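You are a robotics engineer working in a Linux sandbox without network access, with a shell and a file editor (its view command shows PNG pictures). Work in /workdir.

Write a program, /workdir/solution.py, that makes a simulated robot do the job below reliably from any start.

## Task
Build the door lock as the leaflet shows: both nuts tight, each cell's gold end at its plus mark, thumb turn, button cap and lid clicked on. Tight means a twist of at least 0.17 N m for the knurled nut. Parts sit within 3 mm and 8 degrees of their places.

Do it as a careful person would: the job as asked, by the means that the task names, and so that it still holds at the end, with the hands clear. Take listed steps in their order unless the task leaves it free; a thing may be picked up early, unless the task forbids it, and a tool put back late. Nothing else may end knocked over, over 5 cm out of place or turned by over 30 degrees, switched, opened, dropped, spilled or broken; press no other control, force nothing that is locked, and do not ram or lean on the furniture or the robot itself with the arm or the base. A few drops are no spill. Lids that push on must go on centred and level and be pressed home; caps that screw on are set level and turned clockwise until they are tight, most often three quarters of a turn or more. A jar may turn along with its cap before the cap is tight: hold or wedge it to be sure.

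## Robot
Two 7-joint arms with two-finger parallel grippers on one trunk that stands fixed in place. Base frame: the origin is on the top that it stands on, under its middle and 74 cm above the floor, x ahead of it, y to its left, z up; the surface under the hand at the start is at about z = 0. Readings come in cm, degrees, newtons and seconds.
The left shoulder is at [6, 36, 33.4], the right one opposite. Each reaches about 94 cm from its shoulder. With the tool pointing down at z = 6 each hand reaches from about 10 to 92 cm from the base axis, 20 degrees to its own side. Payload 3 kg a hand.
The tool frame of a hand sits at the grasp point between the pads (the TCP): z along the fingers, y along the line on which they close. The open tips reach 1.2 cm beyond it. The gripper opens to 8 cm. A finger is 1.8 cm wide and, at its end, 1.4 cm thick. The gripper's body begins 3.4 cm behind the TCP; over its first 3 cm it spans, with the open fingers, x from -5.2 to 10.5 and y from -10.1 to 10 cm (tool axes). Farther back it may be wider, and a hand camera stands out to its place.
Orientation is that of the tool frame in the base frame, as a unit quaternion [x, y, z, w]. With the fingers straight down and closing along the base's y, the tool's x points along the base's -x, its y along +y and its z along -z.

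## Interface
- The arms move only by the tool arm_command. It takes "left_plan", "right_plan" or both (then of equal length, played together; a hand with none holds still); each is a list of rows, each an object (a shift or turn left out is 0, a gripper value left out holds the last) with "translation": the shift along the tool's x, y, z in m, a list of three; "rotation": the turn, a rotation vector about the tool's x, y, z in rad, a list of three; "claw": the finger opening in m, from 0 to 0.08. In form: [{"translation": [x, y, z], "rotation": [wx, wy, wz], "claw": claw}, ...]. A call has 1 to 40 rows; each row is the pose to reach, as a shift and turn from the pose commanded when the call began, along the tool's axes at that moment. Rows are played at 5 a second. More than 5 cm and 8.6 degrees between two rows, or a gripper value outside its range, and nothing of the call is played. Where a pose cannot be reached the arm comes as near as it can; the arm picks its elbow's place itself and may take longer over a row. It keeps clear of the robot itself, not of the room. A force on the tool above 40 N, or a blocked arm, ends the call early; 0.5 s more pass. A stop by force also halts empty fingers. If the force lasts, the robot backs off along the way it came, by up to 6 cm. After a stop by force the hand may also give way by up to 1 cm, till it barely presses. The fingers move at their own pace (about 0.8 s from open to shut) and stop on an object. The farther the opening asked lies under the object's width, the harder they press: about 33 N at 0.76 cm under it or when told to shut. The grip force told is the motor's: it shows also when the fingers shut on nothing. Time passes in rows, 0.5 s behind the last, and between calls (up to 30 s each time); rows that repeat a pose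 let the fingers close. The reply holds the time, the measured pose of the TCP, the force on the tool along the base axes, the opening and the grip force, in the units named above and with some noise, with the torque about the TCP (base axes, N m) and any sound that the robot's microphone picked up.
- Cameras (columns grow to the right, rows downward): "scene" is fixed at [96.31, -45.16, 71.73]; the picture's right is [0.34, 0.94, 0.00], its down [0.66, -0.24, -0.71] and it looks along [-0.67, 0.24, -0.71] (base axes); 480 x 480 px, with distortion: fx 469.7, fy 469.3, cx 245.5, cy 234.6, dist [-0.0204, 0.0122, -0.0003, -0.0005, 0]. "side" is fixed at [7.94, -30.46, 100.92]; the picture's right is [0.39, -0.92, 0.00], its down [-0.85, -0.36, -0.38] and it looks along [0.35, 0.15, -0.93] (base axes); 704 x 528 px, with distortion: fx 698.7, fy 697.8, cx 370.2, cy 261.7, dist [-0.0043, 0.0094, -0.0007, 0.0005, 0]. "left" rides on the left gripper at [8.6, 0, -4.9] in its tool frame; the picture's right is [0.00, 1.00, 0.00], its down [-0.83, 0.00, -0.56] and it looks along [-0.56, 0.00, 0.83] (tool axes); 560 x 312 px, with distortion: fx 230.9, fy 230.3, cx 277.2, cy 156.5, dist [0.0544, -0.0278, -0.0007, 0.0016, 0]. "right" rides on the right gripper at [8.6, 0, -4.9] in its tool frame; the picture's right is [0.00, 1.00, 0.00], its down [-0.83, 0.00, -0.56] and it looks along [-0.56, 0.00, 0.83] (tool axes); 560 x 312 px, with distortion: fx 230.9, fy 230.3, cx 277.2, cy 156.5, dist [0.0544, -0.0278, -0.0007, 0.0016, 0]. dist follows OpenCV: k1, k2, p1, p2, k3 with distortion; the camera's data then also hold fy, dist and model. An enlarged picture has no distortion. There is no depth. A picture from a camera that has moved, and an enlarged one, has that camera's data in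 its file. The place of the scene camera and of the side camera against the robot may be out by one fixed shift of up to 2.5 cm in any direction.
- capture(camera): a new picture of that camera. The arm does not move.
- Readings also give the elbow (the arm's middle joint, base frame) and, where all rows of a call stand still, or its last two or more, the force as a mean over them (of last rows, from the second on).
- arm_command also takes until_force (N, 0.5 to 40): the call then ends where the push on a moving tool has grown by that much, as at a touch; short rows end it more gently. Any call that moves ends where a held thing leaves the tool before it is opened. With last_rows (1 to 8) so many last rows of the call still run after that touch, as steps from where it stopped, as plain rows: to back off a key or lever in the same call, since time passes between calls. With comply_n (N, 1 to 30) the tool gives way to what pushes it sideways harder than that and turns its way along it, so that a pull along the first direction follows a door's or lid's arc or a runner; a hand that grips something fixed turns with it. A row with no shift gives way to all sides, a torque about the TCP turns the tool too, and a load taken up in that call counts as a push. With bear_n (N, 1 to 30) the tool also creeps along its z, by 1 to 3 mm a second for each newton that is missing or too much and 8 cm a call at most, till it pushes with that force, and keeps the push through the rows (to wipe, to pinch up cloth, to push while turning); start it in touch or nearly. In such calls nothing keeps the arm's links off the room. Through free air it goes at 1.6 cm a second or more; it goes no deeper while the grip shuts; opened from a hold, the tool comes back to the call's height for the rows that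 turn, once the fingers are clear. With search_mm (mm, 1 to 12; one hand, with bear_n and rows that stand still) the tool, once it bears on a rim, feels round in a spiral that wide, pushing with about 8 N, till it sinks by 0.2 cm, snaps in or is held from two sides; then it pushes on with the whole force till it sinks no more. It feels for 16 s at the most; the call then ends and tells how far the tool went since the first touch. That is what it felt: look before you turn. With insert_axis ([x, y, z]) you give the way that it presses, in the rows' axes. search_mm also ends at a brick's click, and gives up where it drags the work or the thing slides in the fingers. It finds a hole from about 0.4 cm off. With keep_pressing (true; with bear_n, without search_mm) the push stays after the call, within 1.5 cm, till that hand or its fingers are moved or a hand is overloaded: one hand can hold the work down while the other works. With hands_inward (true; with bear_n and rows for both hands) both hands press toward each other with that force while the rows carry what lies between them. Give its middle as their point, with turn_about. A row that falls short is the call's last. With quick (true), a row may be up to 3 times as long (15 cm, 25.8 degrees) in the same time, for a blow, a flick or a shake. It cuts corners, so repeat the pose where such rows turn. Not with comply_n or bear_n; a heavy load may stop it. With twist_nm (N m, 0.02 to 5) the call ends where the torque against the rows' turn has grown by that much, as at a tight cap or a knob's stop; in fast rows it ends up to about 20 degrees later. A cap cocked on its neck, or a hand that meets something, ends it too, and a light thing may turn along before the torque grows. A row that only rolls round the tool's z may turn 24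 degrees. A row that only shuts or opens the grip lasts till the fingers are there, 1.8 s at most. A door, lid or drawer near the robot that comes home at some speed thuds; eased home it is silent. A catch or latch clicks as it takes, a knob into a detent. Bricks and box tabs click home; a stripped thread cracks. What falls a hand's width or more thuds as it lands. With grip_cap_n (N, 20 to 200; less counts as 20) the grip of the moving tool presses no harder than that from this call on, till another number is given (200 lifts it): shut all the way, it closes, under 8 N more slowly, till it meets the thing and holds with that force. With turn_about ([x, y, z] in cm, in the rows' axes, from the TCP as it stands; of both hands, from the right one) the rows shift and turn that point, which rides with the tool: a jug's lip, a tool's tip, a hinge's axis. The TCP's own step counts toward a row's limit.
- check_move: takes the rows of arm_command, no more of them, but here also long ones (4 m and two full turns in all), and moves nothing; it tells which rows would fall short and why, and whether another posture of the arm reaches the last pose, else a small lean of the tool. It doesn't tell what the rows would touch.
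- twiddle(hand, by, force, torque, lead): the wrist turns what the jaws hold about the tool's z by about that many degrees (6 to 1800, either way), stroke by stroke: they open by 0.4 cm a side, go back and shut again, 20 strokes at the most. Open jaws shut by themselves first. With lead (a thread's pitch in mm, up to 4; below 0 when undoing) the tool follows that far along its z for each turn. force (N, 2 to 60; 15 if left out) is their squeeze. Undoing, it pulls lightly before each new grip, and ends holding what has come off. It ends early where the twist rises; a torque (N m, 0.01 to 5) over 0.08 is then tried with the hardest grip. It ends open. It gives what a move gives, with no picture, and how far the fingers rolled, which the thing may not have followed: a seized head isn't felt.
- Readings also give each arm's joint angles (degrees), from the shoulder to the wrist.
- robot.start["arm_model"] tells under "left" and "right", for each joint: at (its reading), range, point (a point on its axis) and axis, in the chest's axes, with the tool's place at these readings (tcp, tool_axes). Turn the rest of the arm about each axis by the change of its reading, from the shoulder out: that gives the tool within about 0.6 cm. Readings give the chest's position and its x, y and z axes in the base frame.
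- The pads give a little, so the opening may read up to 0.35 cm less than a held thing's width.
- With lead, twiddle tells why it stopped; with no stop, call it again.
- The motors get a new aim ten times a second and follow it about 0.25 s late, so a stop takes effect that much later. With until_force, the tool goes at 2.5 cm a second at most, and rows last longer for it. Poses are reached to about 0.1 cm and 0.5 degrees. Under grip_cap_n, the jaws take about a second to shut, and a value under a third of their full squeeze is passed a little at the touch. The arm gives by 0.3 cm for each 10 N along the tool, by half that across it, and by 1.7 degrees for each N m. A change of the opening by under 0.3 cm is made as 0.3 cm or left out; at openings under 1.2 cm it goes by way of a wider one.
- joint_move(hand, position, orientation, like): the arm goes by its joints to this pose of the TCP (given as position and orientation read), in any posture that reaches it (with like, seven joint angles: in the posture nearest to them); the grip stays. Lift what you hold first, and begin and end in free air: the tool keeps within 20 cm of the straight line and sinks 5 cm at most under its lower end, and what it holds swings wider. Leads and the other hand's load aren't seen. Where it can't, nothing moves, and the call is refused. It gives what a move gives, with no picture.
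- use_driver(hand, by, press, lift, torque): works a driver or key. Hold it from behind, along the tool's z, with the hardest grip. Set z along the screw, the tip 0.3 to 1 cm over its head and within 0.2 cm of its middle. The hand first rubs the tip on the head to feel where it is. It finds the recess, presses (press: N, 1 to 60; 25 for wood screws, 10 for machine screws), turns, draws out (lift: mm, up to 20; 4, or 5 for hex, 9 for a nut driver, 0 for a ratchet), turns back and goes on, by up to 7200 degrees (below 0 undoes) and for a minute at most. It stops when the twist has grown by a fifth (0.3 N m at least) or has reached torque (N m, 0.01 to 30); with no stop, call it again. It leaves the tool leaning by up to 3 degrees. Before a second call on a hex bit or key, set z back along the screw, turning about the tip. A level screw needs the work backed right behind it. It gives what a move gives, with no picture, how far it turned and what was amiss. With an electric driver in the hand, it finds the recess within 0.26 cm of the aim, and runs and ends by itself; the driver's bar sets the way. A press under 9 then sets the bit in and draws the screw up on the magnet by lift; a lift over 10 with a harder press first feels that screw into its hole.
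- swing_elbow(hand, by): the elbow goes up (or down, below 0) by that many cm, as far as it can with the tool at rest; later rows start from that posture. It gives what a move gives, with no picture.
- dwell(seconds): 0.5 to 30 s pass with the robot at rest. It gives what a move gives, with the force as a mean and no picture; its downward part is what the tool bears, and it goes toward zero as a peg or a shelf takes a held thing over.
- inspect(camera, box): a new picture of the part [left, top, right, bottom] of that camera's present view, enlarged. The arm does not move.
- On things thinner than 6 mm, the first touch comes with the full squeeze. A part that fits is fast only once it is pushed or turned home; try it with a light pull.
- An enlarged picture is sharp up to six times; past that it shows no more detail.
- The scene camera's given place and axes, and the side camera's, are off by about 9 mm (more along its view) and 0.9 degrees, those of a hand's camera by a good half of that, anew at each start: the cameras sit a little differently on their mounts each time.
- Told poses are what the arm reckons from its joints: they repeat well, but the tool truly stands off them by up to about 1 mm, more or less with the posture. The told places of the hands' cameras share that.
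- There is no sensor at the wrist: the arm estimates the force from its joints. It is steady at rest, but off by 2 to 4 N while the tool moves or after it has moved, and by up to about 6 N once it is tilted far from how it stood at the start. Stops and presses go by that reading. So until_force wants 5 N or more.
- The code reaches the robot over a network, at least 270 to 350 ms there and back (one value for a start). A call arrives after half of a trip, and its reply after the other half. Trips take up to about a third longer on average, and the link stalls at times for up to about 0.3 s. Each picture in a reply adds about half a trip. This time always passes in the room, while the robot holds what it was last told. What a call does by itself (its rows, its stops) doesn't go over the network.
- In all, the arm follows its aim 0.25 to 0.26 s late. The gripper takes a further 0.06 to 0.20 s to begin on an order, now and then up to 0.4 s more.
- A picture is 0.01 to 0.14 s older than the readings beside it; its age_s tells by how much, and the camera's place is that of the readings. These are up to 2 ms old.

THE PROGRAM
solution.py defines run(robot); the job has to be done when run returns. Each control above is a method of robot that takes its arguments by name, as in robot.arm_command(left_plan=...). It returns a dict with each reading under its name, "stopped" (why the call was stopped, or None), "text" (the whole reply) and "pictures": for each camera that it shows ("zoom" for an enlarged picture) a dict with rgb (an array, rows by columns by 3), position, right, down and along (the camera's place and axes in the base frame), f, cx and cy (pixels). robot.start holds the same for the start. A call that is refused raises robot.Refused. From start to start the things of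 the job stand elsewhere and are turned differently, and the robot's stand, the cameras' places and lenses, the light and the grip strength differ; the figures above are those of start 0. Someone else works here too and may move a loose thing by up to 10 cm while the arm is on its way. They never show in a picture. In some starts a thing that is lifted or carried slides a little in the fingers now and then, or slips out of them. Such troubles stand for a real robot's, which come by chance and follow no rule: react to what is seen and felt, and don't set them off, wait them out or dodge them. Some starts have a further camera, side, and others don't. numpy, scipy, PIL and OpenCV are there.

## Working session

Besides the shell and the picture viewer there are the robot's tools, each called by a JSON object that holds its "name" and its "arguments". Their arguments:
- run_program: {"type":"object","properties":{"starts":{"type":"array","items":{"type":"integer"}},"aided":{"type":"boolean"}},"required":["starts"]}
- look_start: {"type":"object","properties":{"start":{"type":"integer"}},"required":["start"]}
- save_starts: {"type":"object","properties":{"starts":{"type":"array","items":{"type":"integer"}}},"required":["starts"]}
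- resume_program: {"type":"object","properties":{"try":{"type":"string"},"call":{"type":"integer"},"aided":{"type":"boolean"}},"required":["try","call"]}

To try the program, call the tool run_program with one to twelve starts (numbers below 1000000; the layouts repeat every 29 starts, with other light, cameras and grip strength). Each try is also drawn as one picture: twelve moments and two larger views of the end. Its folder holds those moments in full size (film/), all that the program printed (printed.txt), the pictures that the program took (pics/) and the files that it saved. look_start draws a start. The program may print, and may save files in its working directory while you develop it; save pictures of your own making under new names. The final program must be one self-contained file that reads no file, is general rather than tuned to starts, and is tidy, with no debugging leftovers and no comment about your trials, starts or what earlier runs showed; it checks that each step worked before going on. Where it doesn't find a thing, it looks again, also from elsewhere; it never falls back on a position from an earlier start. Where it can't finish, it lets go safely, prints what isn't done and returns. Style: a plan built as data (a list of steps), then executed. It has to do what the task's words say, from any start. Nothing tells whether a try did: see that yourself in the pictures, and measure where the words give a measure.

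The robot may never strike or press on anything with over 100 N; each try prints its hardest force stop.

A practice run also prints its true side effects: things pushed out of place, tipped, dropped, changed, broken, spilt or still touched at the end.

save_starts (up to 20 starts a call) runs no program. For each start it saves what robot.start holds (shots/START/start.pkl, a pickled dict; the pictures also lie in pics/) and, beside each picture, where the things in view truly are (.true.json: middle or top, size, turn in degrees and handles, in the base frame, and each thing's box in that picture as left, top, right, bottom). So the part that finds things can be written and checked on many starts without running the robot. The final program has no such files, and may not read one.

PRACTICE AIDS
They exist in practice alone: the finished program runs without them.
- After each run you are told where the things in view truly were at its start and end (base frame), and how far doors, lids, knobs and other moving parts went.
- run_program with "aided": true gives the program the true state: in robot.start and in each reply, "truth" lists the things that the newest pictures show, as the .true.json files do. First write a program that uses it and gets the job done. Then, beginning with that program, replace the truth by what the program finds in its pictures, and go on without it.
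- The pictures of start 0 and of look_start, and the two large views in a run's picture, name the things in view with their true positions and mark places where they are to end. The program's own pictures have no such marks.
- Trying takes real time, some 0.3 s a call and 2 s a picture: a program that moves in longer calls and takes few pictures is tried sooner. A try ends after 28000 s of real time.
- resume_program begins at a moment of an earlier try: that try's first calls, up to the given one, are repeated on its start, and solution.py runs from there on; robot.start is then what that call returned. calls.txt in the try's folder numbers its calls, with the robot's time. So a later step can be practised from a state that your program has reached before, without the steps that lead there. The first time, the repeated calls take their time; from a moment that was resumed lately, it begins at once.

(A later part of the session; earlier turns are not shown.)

```bash
cd /workdir && ls && wc -l src/*.py exp/*.py && cat build.py && cat src/a_geom.py src/b_arm.py
```

```text
build.py
colours.py
dev.py
ed.py
exp
fitparts.py
fitplate.py
fitplate2.py
fitplate3.py
grab.py
lay.py
lib.py
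m9.pkl
montage.py
o1.txt
o2.txt
ortho.py
pics
plate0.pkl
plate_cam.pkl
plate_tool.pkl
plates.pkl
probe_rows.pkl
runs
shots
show.py
showplan.sh
solution.py
spots.pkl
src
src_v1
src_v2
start0
t_a.py
t_align.py
t_align2.py
t_an.py
t_an2.py
t_an3.py
t_an4.py
t_an5.py
t_arm.py
t_arm2.py
t_b2.py
t_base.py
t_bias.py
t_cal.py
t_cal2.py
t_cover.py
t_ex.py
t_fing.py
t_fing2.py
t_fit.py
t_hist.py
t_leaf.py
t_mount.py
t_one.py
t_park.py
t_plan.py
t_plan2.py
t_plates.py
t_probe.py
t_probe2.py
t_probe3.py
t_rack.py
t_ref.py
t_rel.py
t_scale.py
t_scale2.py
t_spot.py
t_spot2.py
t_spread.py
t_why.py
t_x.py
trace.txt
truth.py
view
xlib.py
   229 src/a_geom.py
   135 src/b_arm.py
   271 src/c_motion.py
   178 src/d_shapes.py
   280 src/e_vision.py
    70 src/f_bench.py
   207 src/g_carry.py
   202 src/h_look.py
    40 src/i_steps.py
   277 src/j_work.py
    24 exp/common.py
    46 exp/dev.py
     8 exp/full.py
     2 exp/m.py
    29 exp/probe.py
    21 exp/t1.py
    25 exp/t2.py
    17 exp/t3.py
    23 exp/t4.py
     9 exp/t5.py
    45 exp/tumble.py
  2138 total
"""build.py [extra files...]: solution.py = src/[a-z]_*.py (only those up to letter given by -u) + extra"""
import sys,glob
args=sys.argv[1:]; upto='z'
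if args and args[0]=='-u': upto=args[1]; args=args[2:]
files=[f for f in sorted(glob.glob('/workdir/src/?_*.py')) if f.split('/')[-1][0]<=upto]+args
open('/workdir/solution.py','w').write(''.join(open(f).read() for f in files))
print(files)
"""Builds the door lock of the leaflet with two arms and their hand cameras.

Lengths are in cm and angles in degrees unless a name says otherwise. A pose is a 4 x 4 matrix.
"""
import itertools
from contextlib import suppress
from dataclasses import dataclass, replace
from functools import cache, cached_property

import cv2
import numpy as np
from scipy import ndimage
from scipy.spatial import ConvexHull
from scipy.spatial.distance import cdist
from scipy.spatial.transform import Rotation


# ---------------------------------------------------------------- poses

def pose(xyz=(0, 0, 0), yaw=0.0):
    """A shift and a turn about z."""
    c, s = np.cos(np.radians(yaw)), np.sin(np.radians(yaw))
    return np.array([[c, -s, 0, xyz[0]], [s, c, 0, xyz[1]], [0, 0, 1, xyz[2]], [0, 0, 0, 1.0]])


def shift(x=0.0, y=0.0, z=0.0):
    return pose((x, y, z))


def twist(v):
    """The pose given by three shifts and a rotation vector."""
    T = pose(v[:3])
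    T[:3, :3] = cv2.Rodrigues(np.radians(np.array(v[3:6], float)))[0]
    return T


def turn(x=0.0, y=0.0, z=0.0):
    return twist([0, 0, 0, x, y, z])


def untwist(T):
    return np.r_[T[:3, 3], Rotation.from_matrix(T[:3, :3]).as_rotvec(degrees=True)]


def inv(T):
    out = np.eye(4)
    out[:3, :3] = T[:3, :3].T
    out[:3, 3] = -T[:3, :3].T @ T[:3, 3]
    return out


def apply(T, points):
    return np.asarray(points, float) @ T[:3, :3].T + T[:3, 3]


def yaw_of(T):
    return np.degrees(np.arctan2(T[1, 0], T[0, 0]))


def tilt_of(T):
    return np.degrees(np.arccos(np.clip(T[2, 2], -1, 1)))


def most_upright(T):
    """The pose turned about its own y till its z points as far up as it can."""
    return T @ turn(y=np.degrees(np.arctan2(T[2, 0], T[2, 2])))


def wrap(angle, period=360.0):
    return (angle + period / 2) % period - period / 2


def norm(v, axis=-1):
    return np.sqrt(np.sum(np.square(v), axis=axis))


# ---------------------------------------------------------------- shapes

class Solid:
    """A convex piece of one colour. A flat one is a mark on a face that looks along `facing`.

    The outline of a piece that is not `sharp` does not show as a clean edge.
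    """

    def __init__(self, points, colour, facing=None, sharp=True):
        self.points = np.array(points, float)
        self.colour, self.sharp = colour, sharp
        self.facing = None if facing is None else np.array(facing, float)
        self._planes = None

    @property
    def planes(self):
        if self._planes is None:
            self._planes = np.unique(ConvexHull(self.points).equations.round(5), axis=0)
        return self._planes

    def moved(self, T):
        facing = None if self.facing is None else T[:3, :3] @ self.facing
        out = Solid(apply(T, self.points), self.colour, facing, self.sharp)
        if facing is None:
            out._planes = self.planes @ inv(T)
        return out

    def skin(self, spacing):
        """Points on the surface, about `spacing` apart."""
        found = []
        for a, b, c in self.points[ConvexHull(self.points).simplices]:
            n = int(max(norm(b - a), norm(c - a)) / spacing * 1.5) + 1
            u, v = np.nonzero(np.add.outer(np.arange(n + 1), np.arange(n + 1)) <= n)
            found.append(a + np.outer(u / n, b - a) + np.outer(v / n, c - a))
        found = np.vstack(found)
        found = found[np.argsort(-norm(found - self.points.mean(0)))]
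        return found[np.unique(np.round(found / spacing), axis=0, return_index=True)[1]]


def circle(x, y, z, r, n=28):
    a = np.arange(n) * 2 * np.pi / n
    r = r * (1 + (np.pi / n) ** 2 / 3)
    return np.c_[x + r * np.cos(a), y + r * np.sin(a), np.full(n, z, float)]


def block(x, y, z, colour, bevel=0.0):
    """A box between the limits x, y and z, with its edges rounded by `bevel`."""
    inner = np.array(list(itertools.product(*[(lo + bevel, hi - bevel) for lo, hi in (x, y, z)])))
    if not bevel:
        return Solid(inner, colour)
    out = np.sign(inner - inner.mean(0))
    ways = np.array([w for w in itertools.product((0, 1), repeat=3) if any(w)], float)
    ways /= norm(ways)[:, None]
    return Solid((inner[:, None] + bevel * out[:, None] * ways).reshape(-1, 3), colour)


def rod(x, y, z, r, colour, bevel=0.0):
    """An upright cylinder between the heights z, with its top edge cut by `bevel`."""
    rings = [circle(x, y, z[0], r), circle(x, y, z[1] - bevel, r)]
    return Solid(np.vstack(rings + ([circle(x, y, z[1], r - bevel)] if bevel else [])), colour)


def disc(x, y, z, r, colour):
    return Solid(circle(x, y, z, r), colour, (0, 0, 1))


def patch(x, y, z, colour, sharp=True):
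    return Solid([(u, v, z) for u in x for v in y], colour, (0, 0, 1), sharp)


def placed(solids, T):
    return [s.moved(T) for s in solids]


def blocked(eye, points, solids):
    """Which of the points are hidden from the eye by any of the solids."""
    rays = points - eye
    lengths = norm(rays)
    hidden = np.zeros(len(points), bool)
    for s in solids:
        if s.facing is not None:
            continue
        middle = s.points.mean(0) - eye
        reach = np.max(norm(s.points - eye - middle))
        near = np.flatnonzero((middle @ middle - (rays @ middle / lengths) ** 2 < reach ** 2) & ~hidden)
        if len(near):
            rate = rays[near] @ s.planes[:, :3].T
            gap = -(s.planes[:, :3] @ eye + s.planes[:, 3] + 0.008)
            t = gap / np.where(np.abs(rate) < 1e-9, 1e-9, rate)
            enter = np.where(rate < -1e-9, t, 0).max(1)
            hidden[near] = enter < np.where(rate < -1e-9, 1, t).min(1).clip(None, 1)
    return hidden


# ---------------------------------------------------------------- pictures

class Picture:
    """A picture with the model of its camera. `at` is the camera's pose: x right, y down, z ahead.

    A hand's picture also knows the pose of the tool.
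    """

    def __init__(self, data):
        self.rgb = data['rgb']
        self.height, self.width = self.rgb.shape[:2]
        self.focal = np.array([data['f'], data.get('fy', data['f'])], float)
        self.centre = np.array([data['cx'], data['cy']], float)
        self.dist = np.array(data.get('dist', np.zeros(5)), float)
        self.told = pose(data['position'])
        axes = np.column_stack([data['right'], data['down'], data['along']])
        self.told[:3, :3] = Rotation.from_matrix(axes).as_matrix()
        self.at, self.tool = self.told, None
        self.shades = {}

    @cached_property
    def light(self):
        """The picture in linear light, in which blur leaves an edge in its place."""
        return cv2.GaussianBlur((self.rgb.astype(np.float32) / 255) ** 2.2, (0, 0), 0.7)

    def pixels(self, local):
        """Where points in the camera's own frame show."""
        xy = local[..., :2] / np.maximum(local[..., 2:], 1e-2)
        if self.dist.any():
            k1, k2, p1, p2, _ = self.dist
            x, y = xy[..., 0].clip(-3, 3), xy[..., 1].clip(-3, 3)
            r2 = np.minimum(x * x + y * y, 2.3)
            gain = 1 + k1 * r2 + k2 * r2 * r2
            xy = np.stack([x * gain + 2 * p1 * x * y + p2 * (r2 + 2 * x * x),
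                           y * gain + 2 * p2 * x * y + p1 * (r2 + 2 * y * y)], -1)
        return xy * self.focal + self.centre - 0.5

    def project(self, points):
        return self.pixels(apply(inv(self.at), points))

    def inside(self, uv, border=0):
        return np.all((uv >= border) & (uv <= [self.width - 1 - border, self.height - 1 - border]), axis=-1)

    def on_level(self, uv, z):
        """The points at height z that show at these pixels."""
        K = np.array([[self.focal[0], 0, self.centre[0] - 0.5], [0, self.focal[1], self.centre[1] - 0.5], [0, 0, 1]])
        xy = cv2.undistortPoints(np.array(uv, float).reshape(-1, 1, 2), K, self.dist)[:, 0]
        rays = np.c_[xy, np.ones(len(xy))] @ self.at[:3, :3].T
        return self.at[:3, 3] + rays * ((z - self.at[2, 3]) / np.minimum(rays[:, 2], -1e-3))[:, None]


def tone(light):
    """Brightness with the dark tones spread, for judging contrast."""
    return np.sqrt(255 * light ** (1 / 2.2) + 12)


def sample(image, uv):
    return cv2.remap(image, uv[..., 0].astype(np.float32), uv[..., 1].astype(np.float32), cv2.INTER_LINEAR,
                     borderMode=cv2.BORDER_REPLICATE)


# ---------------------------------------------------------------- the arms
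# Joint angles are kept in the right arm's sense; the left arm reads its roll joints the other way.

HANDS = ('left', 'right')
OTHER = {'left': 'right', 'right': 'left'}
SHOULDER = {'left': np.array([6.0, 36.0, 33.4]), 'right': np.array([6.0, -36.0, 33.4])}
SENSE = {'left': np.array([-1, 1, -1, 1, -1, 1, -1.0]), 'right': np.ones(7)}
MIRROR = {'left': np.array([1, -1, 1.0]), 'right': np.ones(3)}
JOINT_RANGE = np.array([[-164, 164], [-99, 99], [-164, 164], [6, 174], [-164, 164], [-33, 179], [-209, 119.0]])
LIMITS = {h: np.sort(JOINT_RANGE * SENSE[h][:, None], axis=1) for h in HANDS}
LINKS = np.array([[0, 0, 0], [0, 0, 0], [0, 0, 31.6], [8.25, 0, 0], [-8.25, 0, 38.4], [0, 0, 0], [-8.8, 0, 0]])
AXES = (2, 1, 2, 1, 2, 1, 2)
TOOL_LENGTH = 20.7
POINTING_DOWN = turn(y=180)
MOUNT = shift(8.6, 0, -4.9) @ turn(y=-34.2) @ turn(z=90)
TIP = 1.2
EMPTY_HAND = 4.0
CLEAR_HEIGHT = 14.0

# Spheres (x, y, z, radius) that cover each link in its own frame; the last list is in the tool frame.
LINK_SPHERES = [
    [(0, -7.3, 0, 5.8), (0, -3, 0, 5.8), (0, -4, -7, 5.6), (0, -1, -12.5, 5.6), (0, 0, -17, 5.8)],
    [(0, 7.3, 0, 5.8), (0, 3, 0, 5.8), (0, 4, 7, 5.6), (0, 1, 12.5, 5.6), (0, 0, 17, 5.8)],
    [(0, 0, -10, 5.8), (3, 2, -4.5, 5.8), (8.25, 6, 0, 5.5), (8.25, 2, 0, 5.7)],
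    [(0, -2, 0, 5.7), (0, -6, 0, 5.5), (-5.2, -2, 4.5, 5.8), (-8.25, 0, 10, 5.8)],
    [(0, 0, -23, 5.8), (0, 3, -18.5, 5.3), (0, 6.5, -14, 3.8), (0, 8.3, -10, 3.5), (0, 9.3, -6, 3.7),
     (0, 8.3, 0, 5), (0, 4.5, 0, 5.2)],
    [(0, -0.8, 0, 5.2), (-4.5, 0, -0.5, 5.2), (-8.8, 0, -4, 5), (-8.8, 0, 1, 5)],
    [(0, 0, -13, 4.8), (0, -6, -12.3, 3), (0, 0, -7, 3.5), (0, 4, -6.7, 3.3), (0, -4, -6.7, 3.3),
     (0, 7.7, -6.3, 3), (0, -7.7, -6.3, 3), (0, 7.7, -9.5, 3), (0, -7.7, -9.5, 3),
     (-4, 0, -6, 2.5), (-4, 0, -9, 2.5), (5.3, 0, -8, 1.5), (8.8, 0, -5.9, 2.5)],
]
SPHERE_LINK = np.concatenate([[k] * len(s) for k, s in enumerate(LINK_SPHERES)])
SPHERES = np.vstack(LINK_SPHERES)
SPHERES[SPHERE_LINK == 6, 2] += TOOL_LENGTH
FOOT_SPHERES = np.array([(0, 0, 10, 5.9), (0.3, 0, 3, 7.2), (-6, 0, 5, 7.5), (-3, 5, -1, 5), (-3, -5, -1, 5),
                         (-10.5, 4.5, 0, 5.8), (-10.5, -4.5, 0, 5.8)])
OWN_MARGIN = 3.6
MAST_SPHERES = np.array([(0, 0, 2.5, 5.6), (3, 0, 9.5, 4.4), (-2, 0, 9.5, 4.4), (-7, 0, 9.5, 4.4)]
                        + [(0.23 * (12 - z), 0, z, 2.8) for z in np.arange(14, 76, 3.5)] + [(-17, 0, 85, 13)])
STAND_SPHERES = np.vstack([MAST_SPHERES] + [FOOT_SPHERES + [*SHOULDER[h][:2], 0, 0] for h in HANDS])


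def rotations(axis, angles):
    """Rotation matrices about y (axis 1) or z (axis 2)."""
    c, s = np.cos(np.radians(angles)), np.sin(np.radians(angles))
    R = np.zeros(np.shape(angles) + (3, 3))
    i, j = (2, 0) if axis == 1 else (0, 1)
    R[..., axis, axis], R[..., i, i], R[..., j, j], R[..., j, i], R[..., i, j] = 1, c, c, s, -s
    return R


def link_frames(hand, q):
    """Axes (n, 7, 3, 3) and origins (n, 7, 3) of the links for postures q (n, 7)."""
    R, p = np.eye(3), np.tile(SHOULDER[hand], (len(q), 1))
    axes, origins = [], []
    for k in range(7):
        p = p + R @ LINKS[k]
        R = R @ rotations(AXES[k], q[:, k])
        axes.append(R)
        origins.append(p)
    return np.stack(axes, 1), np.stack(origins, 1)


def tool_pose(hand, q):
    R, p = link_frames(hand, np.array([q]))
    T = pose(p[0, 6] + TOOL_LENGTH * R[0, 6, :, 2])
    T[:3, :3] = R[0, 6]
    return T


def tool_points(hand, q):
    R, p = link_frames(hand, q)
    return p[:, 6] + TOOL_LENGTH * R[:, 6, :, 2]


def tool_at(xyz, yaw=0.0, lean=0.0):
    """The tool pointing down, camera behind it as seen along `yaw`, tips leant toward the camera's side."""
    return pose(xyz, yaw) @ POINTING_DOWN @ turn(y=lean)


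def postures(hand, T, step=4.0):
    """All postures that give this tool pose, for rolls of the last joint `step` apart."""
    q7 = np.tile(np.arange(*LIMITS[hand][6], step), 2)
    branch = np.repeat([1, -1], len(q7) // 2)
    R6 = T[:3, :3] @ rotations(2, -q7)
    back = SHOULDER[hand] - (apply(T, [0, 0, -TOOL_LENGTH]) - R6 @ LINKS[6])
    upper, fore = LINKS[2] + LINKS[3], LINKS[4]
    with np.errstate(invalid='ignore'):
        bend = np.arccos((norm(back) ** 2 - upper @ upper - fore @ fore) / (2 * norm(upper) * norm(fore)))
        q4 = np.degrees(bend + np.arctan2(upper[0], upper[2]) - np.arctan2(fore[0], fore[2]))
        v4 = -(rotations(1, -q4) @ upper + fore)
        v6 = np.einsum('nji,nj->ni', R6, back)
        q6 = np.degrees(branch * np.arccos(v4[:, 2] / np.hypot(v6[:, 0], v6[:, 2])) - np.arctan2(v6[:, 0], v6[:, 2]))
    v5 = np.einsum('nij,nj->ni', rotations(1, q6), v6)
    q5 = np.degrees(np.arctan2(0, v4[:, 0]) - np.arctan2(v5[:, 1], v5[:, 0]))
    R3 = R6 @ rotations(1, -q6) @ rotations(2, -q5) @ rotations(1, -q4)
    q1 = np.degrees(np.arctan2(R3[:, 1, 2], R3[:, 0, 2]))
    q2 = np.degrees(np.arccos(R3[:, 2, 2].clip(-1, 1)))
    q3 = np.degrees(np.arctan2(R3[:, 2, 1], -R3[:, 2, 0]))
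    q = np.vstack([np.c_[wrap(np.c_[q1 + flip, sign * q2, q3 + flip, q4, q5, q6]), q7]
                   for sign, flip in ((1, 0), (-1, 180))])
    return q[limit_room(hand, q) > 0]


def limit_room(hand, q):
    return np.minimum(q - LIMITS[hand][:, 0], LIMITS[hand][:, 1] - q).min(-1)


def follow(hand, q, T, steps=4):
    """The postures through which the least joint motion takes the tool straight to T."""
    start = tool_pose(hand, q)
    path = [np.array(q, float)]
    for k in range(1, steps + 1):
        goal, q = between(start, T, k / steps), path[-1].copy()
        for _ in range(3):
            R, p = (a[0] for a in link_frames(hand, q[None]))
            tcp = p[6] + TOOL_LENGTH * R[6, :, 2]
            axes = R[np.arange(7), :, AXES]
            J = np.c_[np.cross(axes, tcp - p), 30 * axes].T
            miss = np.r_[goal[:3, 3] - tcp, 30 * cv2.Rodrigues(goal[:3, :3] @ R[6].T)[0][:, 0]]
            q += np.degrees(J.T @ np.linalg.solve(J @ J.T + 0.01 * np.eye(6), miss))
        path.append(q)


def between(A, B, share):
    return A @ twist(untwist(inv(A) @ B) * share)


def sphere_centres(hand, q):
    R, p = link_frames(hand, q)
    return np.einsum('nkij,kj->nki', R[:, SPHERE_LINK], SPHERES[:, :3] * MIRROR[hand]) + p[:, SPHERE_LINK]
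```

```bash
cd /workdir && cat src/c_motion.py src/d_shapes.py
```

```text
# ---------------------------------------------------------------- moving clear of things

class Trouble(Exception):
    """A step did not work; the program may try it again."""


class Refusal(Trouble):
    """The robot would not do a call."""


SELF_PAIRS = np.array([(i, j) for i, j in itertools.combinations(range(len(SPHERES)), 2)
                       if SPHERE_LINK[j] - SPHERE_LINK[i] >= 4
                       or SPHERE_LINK[i] == 4 and SPHERE_LINK[j] == 6 and SPHERES[i, 2] < -5])
JOINT_WEIGHT = np.array([1, 1, 1, 1, 0.6, 0.6, 0.35])
FOLDS = ((-44, 140), (-30, 125), (-35, 105), (-20, 85), (-25, 75))


def folded(way, shoulder, elbow):
    """An arm drawn in toward its own foot, with the tool pointing down."""
    return np.array([way, shoulder, 0, elbow, 0, 180 - shoulder - elbow, 0.0])


class Room:
    """What the links must keep clear of: the robot itself, the table, walls and tall things."""

    def __init__(self):
        self.walls = np.zeros((0, 4))
        self.tall = []
        self.posture, self.parked = {}, {}
        self.random = np.random.default_rng(0)

    def furnish(self, base, stand):
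        """Sets the walls behind and beside the work, and a place for each arm to wait that is far from the work."""
        feet = apply(inv(base), list(SHOULDER.values()))[:, 0]
        back = apply(inv(base), stand.points.mean(0))[1] + 4
        self.walls = np.array([(0, -1, 0, back), (1, 0, 0, max(64, 14 - feet.min())),
                               (-1, 0, 0, max(64, 14 + feet.max()))]) @ inv(base)
        self.tall = [stand]
        places = [*itertools.product(range(-40, 41, 16), range(-20, 21, 10)), *itertools.product((-9, 0, 9), (-4, 4))]
        tools = [base @ tool_at((x, y, 5), yaw) for x, y in places for yaw in range(0, 360, 90)]
        self.parked = {}
        self.parked = {hand: self.waiting_posture(hand, base, tools) for hand in HANDS}

    def waiting_posture(self, hand, base, tools):
        """The folded posture that is least in the way of the other arm at these tool poses, and easy to swing to."""
        theirs = np.vstack([self.choices(OTHER[hand], T)[0][:1] for T in tools])
        centres = sphere_centres(OTHER[hand], theirs).reshape(-1, 3)
        toward = np.degrees(np.arctan2(*(base[:3, 3] - SHOULDER[hand])[1::-1]))

        def cost(q):
            gaps = cdist(centres, sphere_centres(hand, q[None])[0]).reshape(len(theirs), -1).min(1)
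            cramped = max(0, 3 - self.clearance(hand, np.linspace(np.r_[toward, q[1:]], q, 16), {}).min())
            overhead = max(0, 55 - norm((tool_pose(hand, q) - base)[:2, 3]))
            return abs(q[0] - toward) / 30 - q[3] / 25 + 8 * np.clip(26 - gaps, 0, 14).mean() + 3 * cramped + overhead / 6

        return min((folded(way, *bend) for way in range(-135, 136, 15) for bend in FOLDS), key=cost)

    def clearance(self, hand, q, others, load=0.0):
        """The least gap of each posture, with the other arm as in `others` and a ball of radius `load` in hand."""
        centres, radii, links = sphere_centres(hand, q), SPHERES[:, 3], SPHERE_LINK
        i, j = SELF_PAIRS.T
        gaps = [norm(centres[:, i] - centres[:, j]) - radii[i] - radii[j] - np.where(links[i] < 2, OWN_MARGIN, -0.5),
                centres[..., 2] - radii + np.where(links < 6, -4.5, 2)]
        if load:
            centres = np.concatenate([centres, tool_points(hand, q)[:, None]], 1)
            radii, links = np.r_[radii, load], np.r_[links, 6]
        fixed = STAND_SPHERES + np.outer(np.arange(len(STAND_SPHERES)) >= len(MAST_SPHERES), [0, 0, 0, OWN_MARGIN])
        if OTHER[hand] in others:
            other = sphere_centres(OTHER[hand], others[OTHER[hand]][None])[0]
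            fixed = np.vstack([fixed, np.c_[other, SPHERES[:, 3] + OWN_MARGIN + 0.5]])
        outer = links >= 2
        apart = cdist(centres[:, outer].reshape(-1, 3), fixed[:, :3]) - fixed[:, 3]
        gaps.append(apart.min(1).reshape(len(q), -1) - radii[outer])
        gaps += [centres[:, outer] @ wall[:3] + wall[3] - radii[outer] for wall in self.walls]
        gaps += [(centres @ s.planes[:, :3].T + s.planes[:, 3]).max(-1) - radii for s in self.tall]
        return np.concatenate(gaps, 1).min(1)

    def hides(self, eye, points, hand=None):
        """Which points the robot hides from an eye, not counting the hand that carries the eye."""
        balls = np.vstack([STAND_SPHERES] + [np.c_[sphere_centres(h, self.posture[h][None])[0], SPHERES[:, 3]]
                                             [(SPHERE_LINK < 6) | (h != hand)] for h in HANDS])
        rays, centres = points - eye, balls[:, :3] - eye
        share = (rays @ centres.T / norm(rays)[:, None] ** 2).clip(0, 1)
        return (norm(share[..., None] * rays[:, None] - centres) < balls[:, 3]).any(1)

    def strain(self, hand, q):
        """How awkward each posture is; infinite where it is out of range or too near to something."""
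        spare, gap = limit_room(hand, q), self.clearance(hand, q, self.parked)
        cost = ((q[:, 2] / 50) ** 2 + (q[:, 4] / 60) ** 2 + 25 / spare.clip(1) + 6 / gap.clip(0.5, 8)
                + (np.minimum(q[:, 3] - 60, 0) / 15) ** 2)
        return np.where((spare > 7) & (gap > 0.7), cost, np.inf)

    def choices(self, hand, T):
        """Free postures for a tool pose with their costs, the most comfortable first."""
        q = postures(hand, T)
        q = q[(limit_room(hand, q) > 9) & (np.abs(q[:, 2]) < 100) & (np.abs(q[:, 4]) < 120) & (q[:, 3] > 35)]
        cost = self.strain(hand, q) if len(q) else np.zeros(0)
        order = np.argsort(cost)[:np.isfinite(cost).sum()]
        return q[order], cost[order]

    def route(self, hand, start, goal, load):
        """Postures through which straight joint moves lead to the goal, well above the work."""
        ends = np.array([start, goal])
        at_ends = self.clearance(hand, ends, self.posture, load) - 0.3
        floor = min(CLEAR_HEIGHT + 2, tool_points(hand, ends)[:, 2].min()) - 1.5

        def free(a, b):
            q = np.linspace(a, b, 2 + int(np.abs(JOINT_WEIGHT * (b - a)).max() / 2))
            level = link_frames(hand, q)[0][:, 6, 2, 2].max() < -0.2
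            need = (at_ends + (cdist(q * JOINT_WEIGHT, ends * JOINT_WEIGHT) - 15).clip(0) / 15).min(1).clip(None, 2.5)
            return (level and tool_points(hand, q)[:, 2].min() > floor
                    and np.all(self.clearance(hand, q, self.posture, load) > need))

        if free(start, goal):
            return [goal]
        trees = [[[start]], [[goal]]]
        for attempt in range(2500):
            aim = self.random.normal(start + self.random.random() * (goal - start), (15 + attempt / 25) * JOINT_WEIGHT)
            aim = aim.clip(LIMITS[hand][:, 0] + 12, LIMITS[hand][:, 1] - 12)
            grown = []
            for tree in trees:
                path = min(tree, key=lambda p: norm(JOINT_WEIGHT * (p[-1] - aim)))
                for share in (1.0, 0.3):
                    step = path[-1] + share * (aim - path[-1])
                    if free(path[-1], step):
                        tree.append(path + [step])
                        grown += [tree[-1]] * (share == 1)
                        break
            if len(grown) == 2:
                path, short = grown[0] + grown[1][-2::-1], [start]
                while len(path) > 1:
                    path = path[next((k for k in range(len(path) - 1, 1, -1) if free(path[0], path[k])), 1):]
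                    short.append(path[0])
                return short[1:]
        raise Trouble(f'no free way for the {hand} arm')

    def lowered(self, hand, q, height, load):
        """A posture like this one with the tool down at a height, if that is free."""
        T = tool_pose(hand, q)
        way = follow(hand, q, shift(z=min(0, height - T[2, 3])) @ T)
        free = (limit_room(hand, way) > 9) & (self.clearance(hand, way, self.posture, load) > 2.5)
        return way[max(0, [*free, False].index(False) - 1)]


class Arm:
    """One arm with its hand and camera. `load` is how far what it holds stands out from the grasp point."""

    def __init__(self, name, link, room):
        self.name, self.link, self.room = name, link, room
        self.lens = Picture(link.robot.start['pictures'][name])
        self.mount = np.eye(4)
        self.load = 0.0
        self.aim = self.at

    def reading(self, key):
        return np.array(self.link.readings[f'{self.name}_{key}'], float)

    @property
    def at(self):
        T = pose(self.reading('position'))
        T[:3, :3] = Rotation.from_quat(self.reading('orientation')).as_matrix()
        return T

    @property
    def q(self):
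        return self.reading('joint angles') * SENSE[self.name]

    @property
    def width(self):
        return float(self.reading('gripper_width'))

    def play(self, rows, **options):
        return self.link.call('arm_command', **{f'{self.name}_plan': rows}, **options)

    def path(self, poses, **options):
        """Goes through poses, one a row. With until_force or twist_nm it tells whether it was stopped."""
        moves = [untwist(inv(self.aim) @ T) for T in poses]
        stopped = self.play([{'translation': (move[:3] / 100).tolist(), 'rotation': np.radians(move[3:]).tolist()}
                             for move in moves], **options)['stopped']
        astray = norm(untwist(inv(poses[-1]) @ self.at) / [1, 1, 1, 5, 5, 5]) > 0.7
        self.aim = self.at if stopped or astray else poses[-1]
        if stopped and not options or astray and not stopped:
            raise Trouble(f'the {self.name} hand did not get where it was sent')
        return bool(stopped)

    def line(self, goal, pace=2.5, **options):
        """Goes straight, `pace` cm a row."""
        move = untwist(inv(self.aim) @ goal)
        count = int(np.clip(np.ceil(max(norm(move[:3]) / pace, norm(move[3:]) / 7)), 1, 40))
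        return self.path([between(self.aim, goal, k / count) for k in range(1, count + 1)], **options)

    def roll(self, angle):
        """Turns the hand quickly about its own axis."""
        count = int(abs(angle) / 23) + 1
        self.path([self.aim @ turn(z=angle * k / count) for k in range(1, count + 1)])

    def grip(self, opening, **options):
        if self.play([{'claw': float(np.clip(opening, 0, 8)) / 100}], **options)['stopped']:
            self.aim = self.at
        return self.width

    def travel(self, goal):
        """Goes by the joints to a posture on a way that is clear, and level if the hand holds something.

        The robot finds its own way past a piece that it refuses.
        """
        corners, pieces = [self.q, *self.room.route(self.name, self.q, goal, self.load or EMPTY_HAND)], []
        for start, end in zip(corners, corners[1:]):
            way = tool_points(self.name, np.linspace(start, end, 9))
            bow = norm(way - np.linspace(way[0], way[-1], 9)).max()
            count = 1 + int(max(np.sqrt(bow / (1.5 if self.load else 5)), np.abs(JOINT_WEIGHT * (end - start)).max() / 70))
            pieces.extend(np.linspace(start, end, count + 1)[1:])
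        height = tool_points(self.name, np.array([self.q, goal]))[:, 2].max()
        for q in pieces[:-1]:
            with suppress(Refusal):
                self.swing(self.room.lowered(self.name, q, height, self.load) if self.load else q)
        self.swing(goal)

    def swing(self, q):
        T = tool_pose(self.name, q)
        stopped = self.link.call('joint_move', hand=self.name, position=T[:3, 3].tolist(),
                                 orientation=Rotation.from_matrix(T[:3, :3]).as_quat().tolist(),
                                 like=(q * SENSE[self.name]).tolist())['stopped']
        self.aim = T
        if stopped or norm((self.at - T)[:3, 3]) > 2:
            self.aim = self.at
            raise Trouble(f'the {self.name} arm was stopped on its way')

    def picture(self, box=None):
        if box is None:
            data = self.link.call('capture', camera=self.name)['pictures'][self.name]
        else:
            data = self.link.call('inspect', camera=self.name, box=[int(round(b)) for b in box])['pictures']['zoom']
        picture = Picture(data)
        picture.tool = picture.told @ inv(MOUNT)
        picture.tool[:3, 3] = self.reading('position')
        picture.at = picture.tool @ MOUNT @ self.mount
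        return picture

    def close_up(self, points, most=4.0):
        """A picture enlarged to just hold these points."""
        self.lens.at = self.at @ MOUNT @ self.mount
        size = np.array([self.lens.width, self.lens.height])
        uv = self.lens.project(points).clip(0, size)
        half = size / 2 * np.clip(np.max((np.ptp(uv, axis=0) + 16) / size), 1 / most, 1)
        middle = np.clip((uv.min(0) + uv.max(0)) / 2, half, size - half)
        return self.picture(np.r_[middle - half, middle + half])


class Link:
    """The robot, with its newest readings and the number of clicks that it has heard."""

    def __init__(self, robot, room):
        self.robot, self.room, self.readings, self.clicks = robot, room, {}, 0
        self.note(robot.start)

    def note(self, reply):
        self.readings.update(reply)
        for hand in HANDS:
            self.room.posture[hand] = np.array(self.readings[f'{hand}_joint angles'], float) * SENSE[hand]

    def call(self, control, **arguments):
        try:
            reply = getattr(self.robot, control)(**arguments)
        except self.robot.Refused as refusal:
            raise Refusal(f'{control} was refused: {refusal}') from None
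        self.note(reply)
        self.clicks += 'snap' in str(reply.get('heard'))
        return reply


# ---------------------------------------------------------------- the lock and its parts
# A part's frame lies on its underside. The base's frame lies on the table, x toward the bolt, y toward the leaflet.

DECK = 1.6
SLOTS = (-9.0, -7.2, -5.4, -3.6)
STUDS = ((-0.7, 0.5), (9.3, 4.0))
SPINDLE, POST, RING, BOLT_PIN, CRADLE = (4.2, 1.0), (7.1, 1.7), (6.8, 4.25), (6.4, -2.4), (1.0, 3.2)
STEM = (-3.5, -3.6)
ALONG, ACROSS = (0, 180), (90, 270)


def slab(x, y, z, colour, side=None):
    """A box whose top face shows as a face of its own."""
    return [block(x, y, z, colour if side is None else side), patch(x, y, z[1], colour)]


def peg(x, y, z, r, colour, bevel=0.0, side=None):
    return [rod(x, y, z, r, colour if side is None else side, bevel), disc(x, y, z[1], r - bevel, colour)]


def roller(axis, span, z, r, colour):
    """A cylinder that lies along x (axis 0) or y (axis 1) at height z."""
    return rod(0, 0, span, r, colour).moved(shift(z=z) @ (turn(x=-90) if axis else turn(y=90)))


def base_shape():
    solids = [block((-13.12, 13.61), (-7.37, 7.37), (0, 1.26), 'grey', 0.1)]
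    solids += slab((-10.7, 10.72), (-5.91, 5.91), (1.26, DECK), 'steel', '')
    solids += [rod(x, y, (1.26, 1.31), 0.36, '') for x in (-12.19, 12.62) for y in (-6.4, 6.4)]
    solids += [patch((-10.02, -2.55), (-2.55, 2.55), DECK, 'black')]
    solids += [block((x - 0.15, x + 0.15), (-2.55, 2.55), (DECK, 2.26), 'black') for x in np.arange(-9.9, -2, 1.8)]
    for side in (-1, 1):
        section = ((2.95, DECK), (2.95, 2.58), (2.55, DECK), (2.55, 2.32))
        solids.append(Solid([(x, side * y, z) for x in (-10.02, -2.55) for y, z in section], 'black'))
        solids.append(block((9.0, 9.94), sorted(BOLT_PIN[1] + side * np.array([1.05, 1.35])), (DECK, 2.16), ''))
        end = CRADLE[0] + side * np.array([1.75, 1.45, 0.8])
        solids.append(block(sorted(end[:2]), (1.95, 4.45), (DECK, 1.96), 'black'))
        solids += [block(sorted(end[1:]), y, (DECK, 1.96), 'black') for y in ((1.95, 2.25), (4.15, 4.45))]
        x = 1.3 + side * 1.9
        solids += [rod(x, -4.4, (DECK, 2.17), 0.4, 'gold'), rod(x, -4.4, (2.17, 2.87), 0.176, 'gold', 0.05)]
    solids += [rod(*RING, (DECK, 1.99), 1.05, 'black'), disc(*RING, 1.99, 0.75, '')]
    solids += [block((-0.3, 2.9), (-2.2, -1.7), (DECK, 2.15), 'black')]
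    solids += peg(*BOLT_PIN, (DECK, 2.68), 0.3, '', 0.1)
    for at, collar, step, r, top in [(STUDS[0], 0.42, 4.63, 0.295, 5.88), (STUDS[1], 0.42, 4.63, 0.295, 5.88),
                                     (SPINDLE, 0.6, 2.19, 0.295, 6.68), (POST, 0.5, 2.18, 0.245, 3.89)]:
        solids += [rod(*at, (DECK, step), collar, '')] + peg(*at, (step, top), r, '', 0.1)
    return solids


def plus_mark(slot, end):
    """Points on the gold plate that marks the plus end of a slot, if it is at this end."""
    return [(slot + x, y * end, DECK) for x in (-0.38, 0.38) for y in (1.28, 2.12)]


def gear_shape(root, hub, bore, colour):
    return ([Solid(rod(0, 0, (0, 0.55), root + 0.13, colour).points, colour, sharp=False), disc(0, 0, 0.6, root, colour)]
            + peg(0, 0, (0.6, 1.6), hub, colour) + [disc(0, 0, 1.6, bore, '')])


def finger_marks(opening):
    """The sides of both fingers that face the camera, in the tool frame."""
    return [Solid([(0.87, side * (opening / 2 + y), z) for y in span for z in (-0.545, 1.115)], colour, (1, 0, 0))
            for side in (-1, 1) for span, colour in (((0.0, 0.936), 'black'), ((0.936, 1.433), 'white'))]


def hand_boxes(opening, closing_to=None):
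    """Boxes (low and high corner, tool frame) round fingers, body and camera."""
    inner = (opening if closing_to is None else closing_to) / 2
    boxes = [((-3.2, -10.3, -13), (3.2, 10.3, -3.4)), ((-5.3, -3, -13), (-3.2, 3, -5.2)),
             ((6.3, -2.3, -9), (11, 2.3, -3.6))]
    for x, thick, z in ((0.9, 1.44, (-0.55, TIP)), (1.07, 1.9, (-1.6, -0.55)), (1.07, 2.65, (-3.4, -1.6))):
        boxes += [((-x, inner, z[0]), (x, opening / 2 + thick, z[1])), ((-x, -opening / 2 - thick, z[0]), (x, -inner, z[1]))]
    return np.array(boxes, float)


def finger_solids(opening):
    return [block(*box.T, '') for box in hand_boxes(opening)[3:]]


@dataclass
class Grip:
    """Where the pads meet a part, how far the tips go past that, the width there, and the turns of the hand that suit.

    Not every grip leaves room for fitting the part.
    """
    centre: tuple
    depth: float
    width: float
    yaws: tuple = ALONG
    fits: bool = False


@dataclass(eq=False)
class Kind:
    """A kind of part. It is the same when turned by `period`, and has about the same colours when moved by `doubts`."""
    name: str
    solids: list
    period: float = 360
    grips: tuple = ()
    doubts: tuple = (np.eye(4),)

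    @cached_property
    def points(self):
        return np.vstack([s.points for s in self.solids])

    @cached_property
    def radius(self):
        return norm(self.points[:, :2]).max()

    @cached_property
    def height(self):
        return self.points[:, 2].max()

    @cached_property
    def lift(self):
        """The height of the hand at which the part clears the lock."""
        return 11 + self.height + self.radius / 7

    @cached_property
    def skin(self):
        """Points all over the surface."""
        return np.vstack([s.skin(0.25 + self.radius / 40) for s in self.solids if s.facing is None])


ROUND = 15
EITHER_WAY = (np.eye(4), turn(z=180))
BASE = Kind('base', base_shape())
CELL = Kind('cell', [roller(1, (-2.5, 0.9), 0.7, 0.7, 'teal'), roller(1, (0.9, 2.36), 0.7, 0.7, 'gold'),
                     roller(1, (2.36, 2.5), 0.7, 0.22, '')],
            360, (Grip((0, 0, 0.85), 0.3, 5.0, fits=True), Grip((0, 0, 0.75), 0.25, 1.4, ACROSS),
                  *(Grip((0, y, 0.7), 0.48, 1.4, ACROSS) for y in (0, 1.4, -1.4))), EITHER_WAY)
BUZZER = Kind('buzzer', [rod(0, 0, (0, 1.3), 0.69, 'black'), disc(0, 0, 1.3, 0.14, '')],
              ROUND, (Grip((0, 0, 0.95), 0.35, 1.4, fits=True), *(Grip((0, 0, z), 0.55, 1.4) for z in (0.75, 0.4))))
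BOLT = Kind('bolt', slab((-3.17, 1.86), (-1, 1), (0, 1.2), 'steel', '')
            + [block((1.86, 3.2), (-0.98, 0.98), (0, 1.3), 'gold', 0.2), disc(-2.14, 0, 1.2, 0.38, '')],
            360, (Grip((-0.5, 0, 0.9), 0.3, 2.0, fits=True), Grip((0, 0, 0.75), 0.35, 6.4, ACROSS, True),
                  *(Grip((x, 0, 0.8), 0.4, 2.0) for x in (1.5, -2))), EITHER_WAY)
BOARD = Kind('board', slab((-2.49, 2.49), (-1.79, 1.79), (0, 0.17), 'board')
             + [block((-0.95, 0.95), (-0.9, 0.5), (0.17, 1.6), 'blue', 0.08),
                block((1.55, 2.24), (0.2, 1.4), (0.17, 0.67), 'white'),
                block((-2.15, -1.25), (0.35, 1.25), (0.17, 0.33), 'black')]
             + [disc(x, -1.18, 0.17, 0.26, '') for x in (-1.9, 1.9)],
             360, (Grip((0, -0.2, 1.1), 0.55, 1.4, fits=True), Grip((0, -0.2, 1.25), 0.4, 1.9, ACROSS),
                   Grip((0, 0, 0.1), 0.5, 3.6), Grip((0, 0, 0.1), 0.5, 5.0, ACROSS)))
MOTOR = Kind('motor', [block((-1.4, 1.4), (-0.89, 0.89), (0, 1.7), '', 0.28),
                       patch((-0.6, 1.1), (-0.6, 0.6), 1.7, 'steel', False), patch((-1.19, -0.6), (-0.6, 0.6), 1.71, 'red'),
                       roller(0, (1.4, 2.0), 0.88, 0.15, ''), roller(0, (2.0, 3.63), 0.88, 0.36, 'white')],
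             360, (Grip((0.1, 0, 1.05), 0.35, 1.8, fits=True), Grip((1.1, 0, 0.88), 0.55, 5.0, ACROSS)))
LARGE_GEAR = Kind('large gear', gear_shape(1.65, 0.85, 0.34, 'white'),
                  ROUND, (Grip((0, 0, 1.25), 0.47, 1.7, fits=True), Grip((0, 0, 0.35), 0.5, 3.6)))
SMALL_GEAR = Kind('small gear', gear_shape(1.07, 0.65, 0.29, 'orange'),
                  ROUND, (Grip((0, 0, 1.25), 0.43, 1.3, fits=True), Grip((0, 0, 0.35), 0.5, 2.4)))
COVER = Kind('cover', slab((-6.29, 6.29), (-5.79, 5.79), (0, 3.4), 'steel', '')
             + peg(-0.1, 1, (3.4, 4.5), 2.1, 'steel', side='') + [disc(-0.1, 1, 4.5, 0.38, 'hole')]
             + [disc(x - 4.3, y, 3.4, 0.4, 'hole') for x, y in STUDS] + peg(*STEM, (3.4, 4.0), 0.4, 'white', 0.08),
             360, (Grip((-0.1, 1, 4.1), 0.52, 4.2, tuple(np.arange(22.5, 360, 45)), True),))
NUT = Kind('nut', [rod(0, 0, (0, 0.37), 0.7, ''), rod(0, 0, (0.35, 1.34), 1.235, 'gold'),
                   disc(0, 0, 1.4, 1.197, 'gold'), disc(0, 0, 1.4, 0.335, '')],
           ROUND, (Grip((0, 0, 0.95), 0.4, 2.4, fits=True), Grip((0, 0, 0.6), 0.55, 2.4)))
CAP = Kind('button cap', peg(0, 0, (0, 1.2), 0.945, 'red', 0.1),
           ROUND, (Grip((0, 0, 0.8), 0.4, 1.9, fits=True), Grip((0, 0, 0.35), 0.55, 1.9)))
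TURN = Kind('thumb turn', [rod(0, 0, (0, 0.7), 1.49, 'black'), block((-1.69, 1.69), (-0.445, 0.445), (0.67, 2.2), 'black', 0.28)],
            180, (Grip((0, 0, 1.55), 0.6, 0.9, fits=True), Grip((0, 0, 1.45), 0.45, 3.4, ACROSS), Grip((0, 0, 0.4), 0.5, 3.0)),
            tuple(turn(z=a) for a in range(0, 180, 20)))
LID = Kind('lid', [block((-4.1, 4.1), (-3.3, 3.3), (-0.1, 2.2), 'black', 0.22),
                   block((-1.77, 1.77), (-0.6, 0.6), (1.95, 3.2), 'grey', 0.28)],
           180, (Grip((0, 0, 2.8), 0.42, 1.2, fits=True), Grip((0, 0, 2.8), 0.42, 3.4, ACROSS), Grip((0, 0, 1.2), 0.5, 6.6)))
RACK = Kind('rack', [block((-7.4, 7.4), (-1.49, 1.49), (0, 0.5), 'wood', 0.05)]
            + [block((x + side - 0.125, x + side + 0.125), (-1.49, 1.49), (0.5, 0.9), 'wood')
               for x in (-5.7, -1.9, 1.9, 5.7) for side in (-0.87, 0.87)],
            180, (), tuple(shift(x) for x in np.linspace(-3.8, 3.8, 9)))
LEAFLET = Kind('leaflet', placed([patch((-21, 21), (0, 30.2), 0, ''), patch((-21, 21), (0, 9), 0.01, 'paper', False)],
                                 turn(x=61.5)))
LEAFLET_STAND = Solid([(x, y, z) for x in (-21, 21) for y, z in ((0, 0), (14.4, 26.6), (20, 26.6), (20, 0))], '')
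BEHIND_BASE = Solid([(x, y, z) for x in (-30, 30) for y, z in ((22, 0), (34, 28), (42, 28), (42, 0))], '')
PARTS = {CELL: 4, BUZZER: 1, BOLT: 1, BOARD: 1, MOTOR: 1, LARGE_GEAR: 1, SMALL_GEAR: 1, COVER: 1, NUT: 2, CAP: 1, TURN: 1, LID: 1}
```

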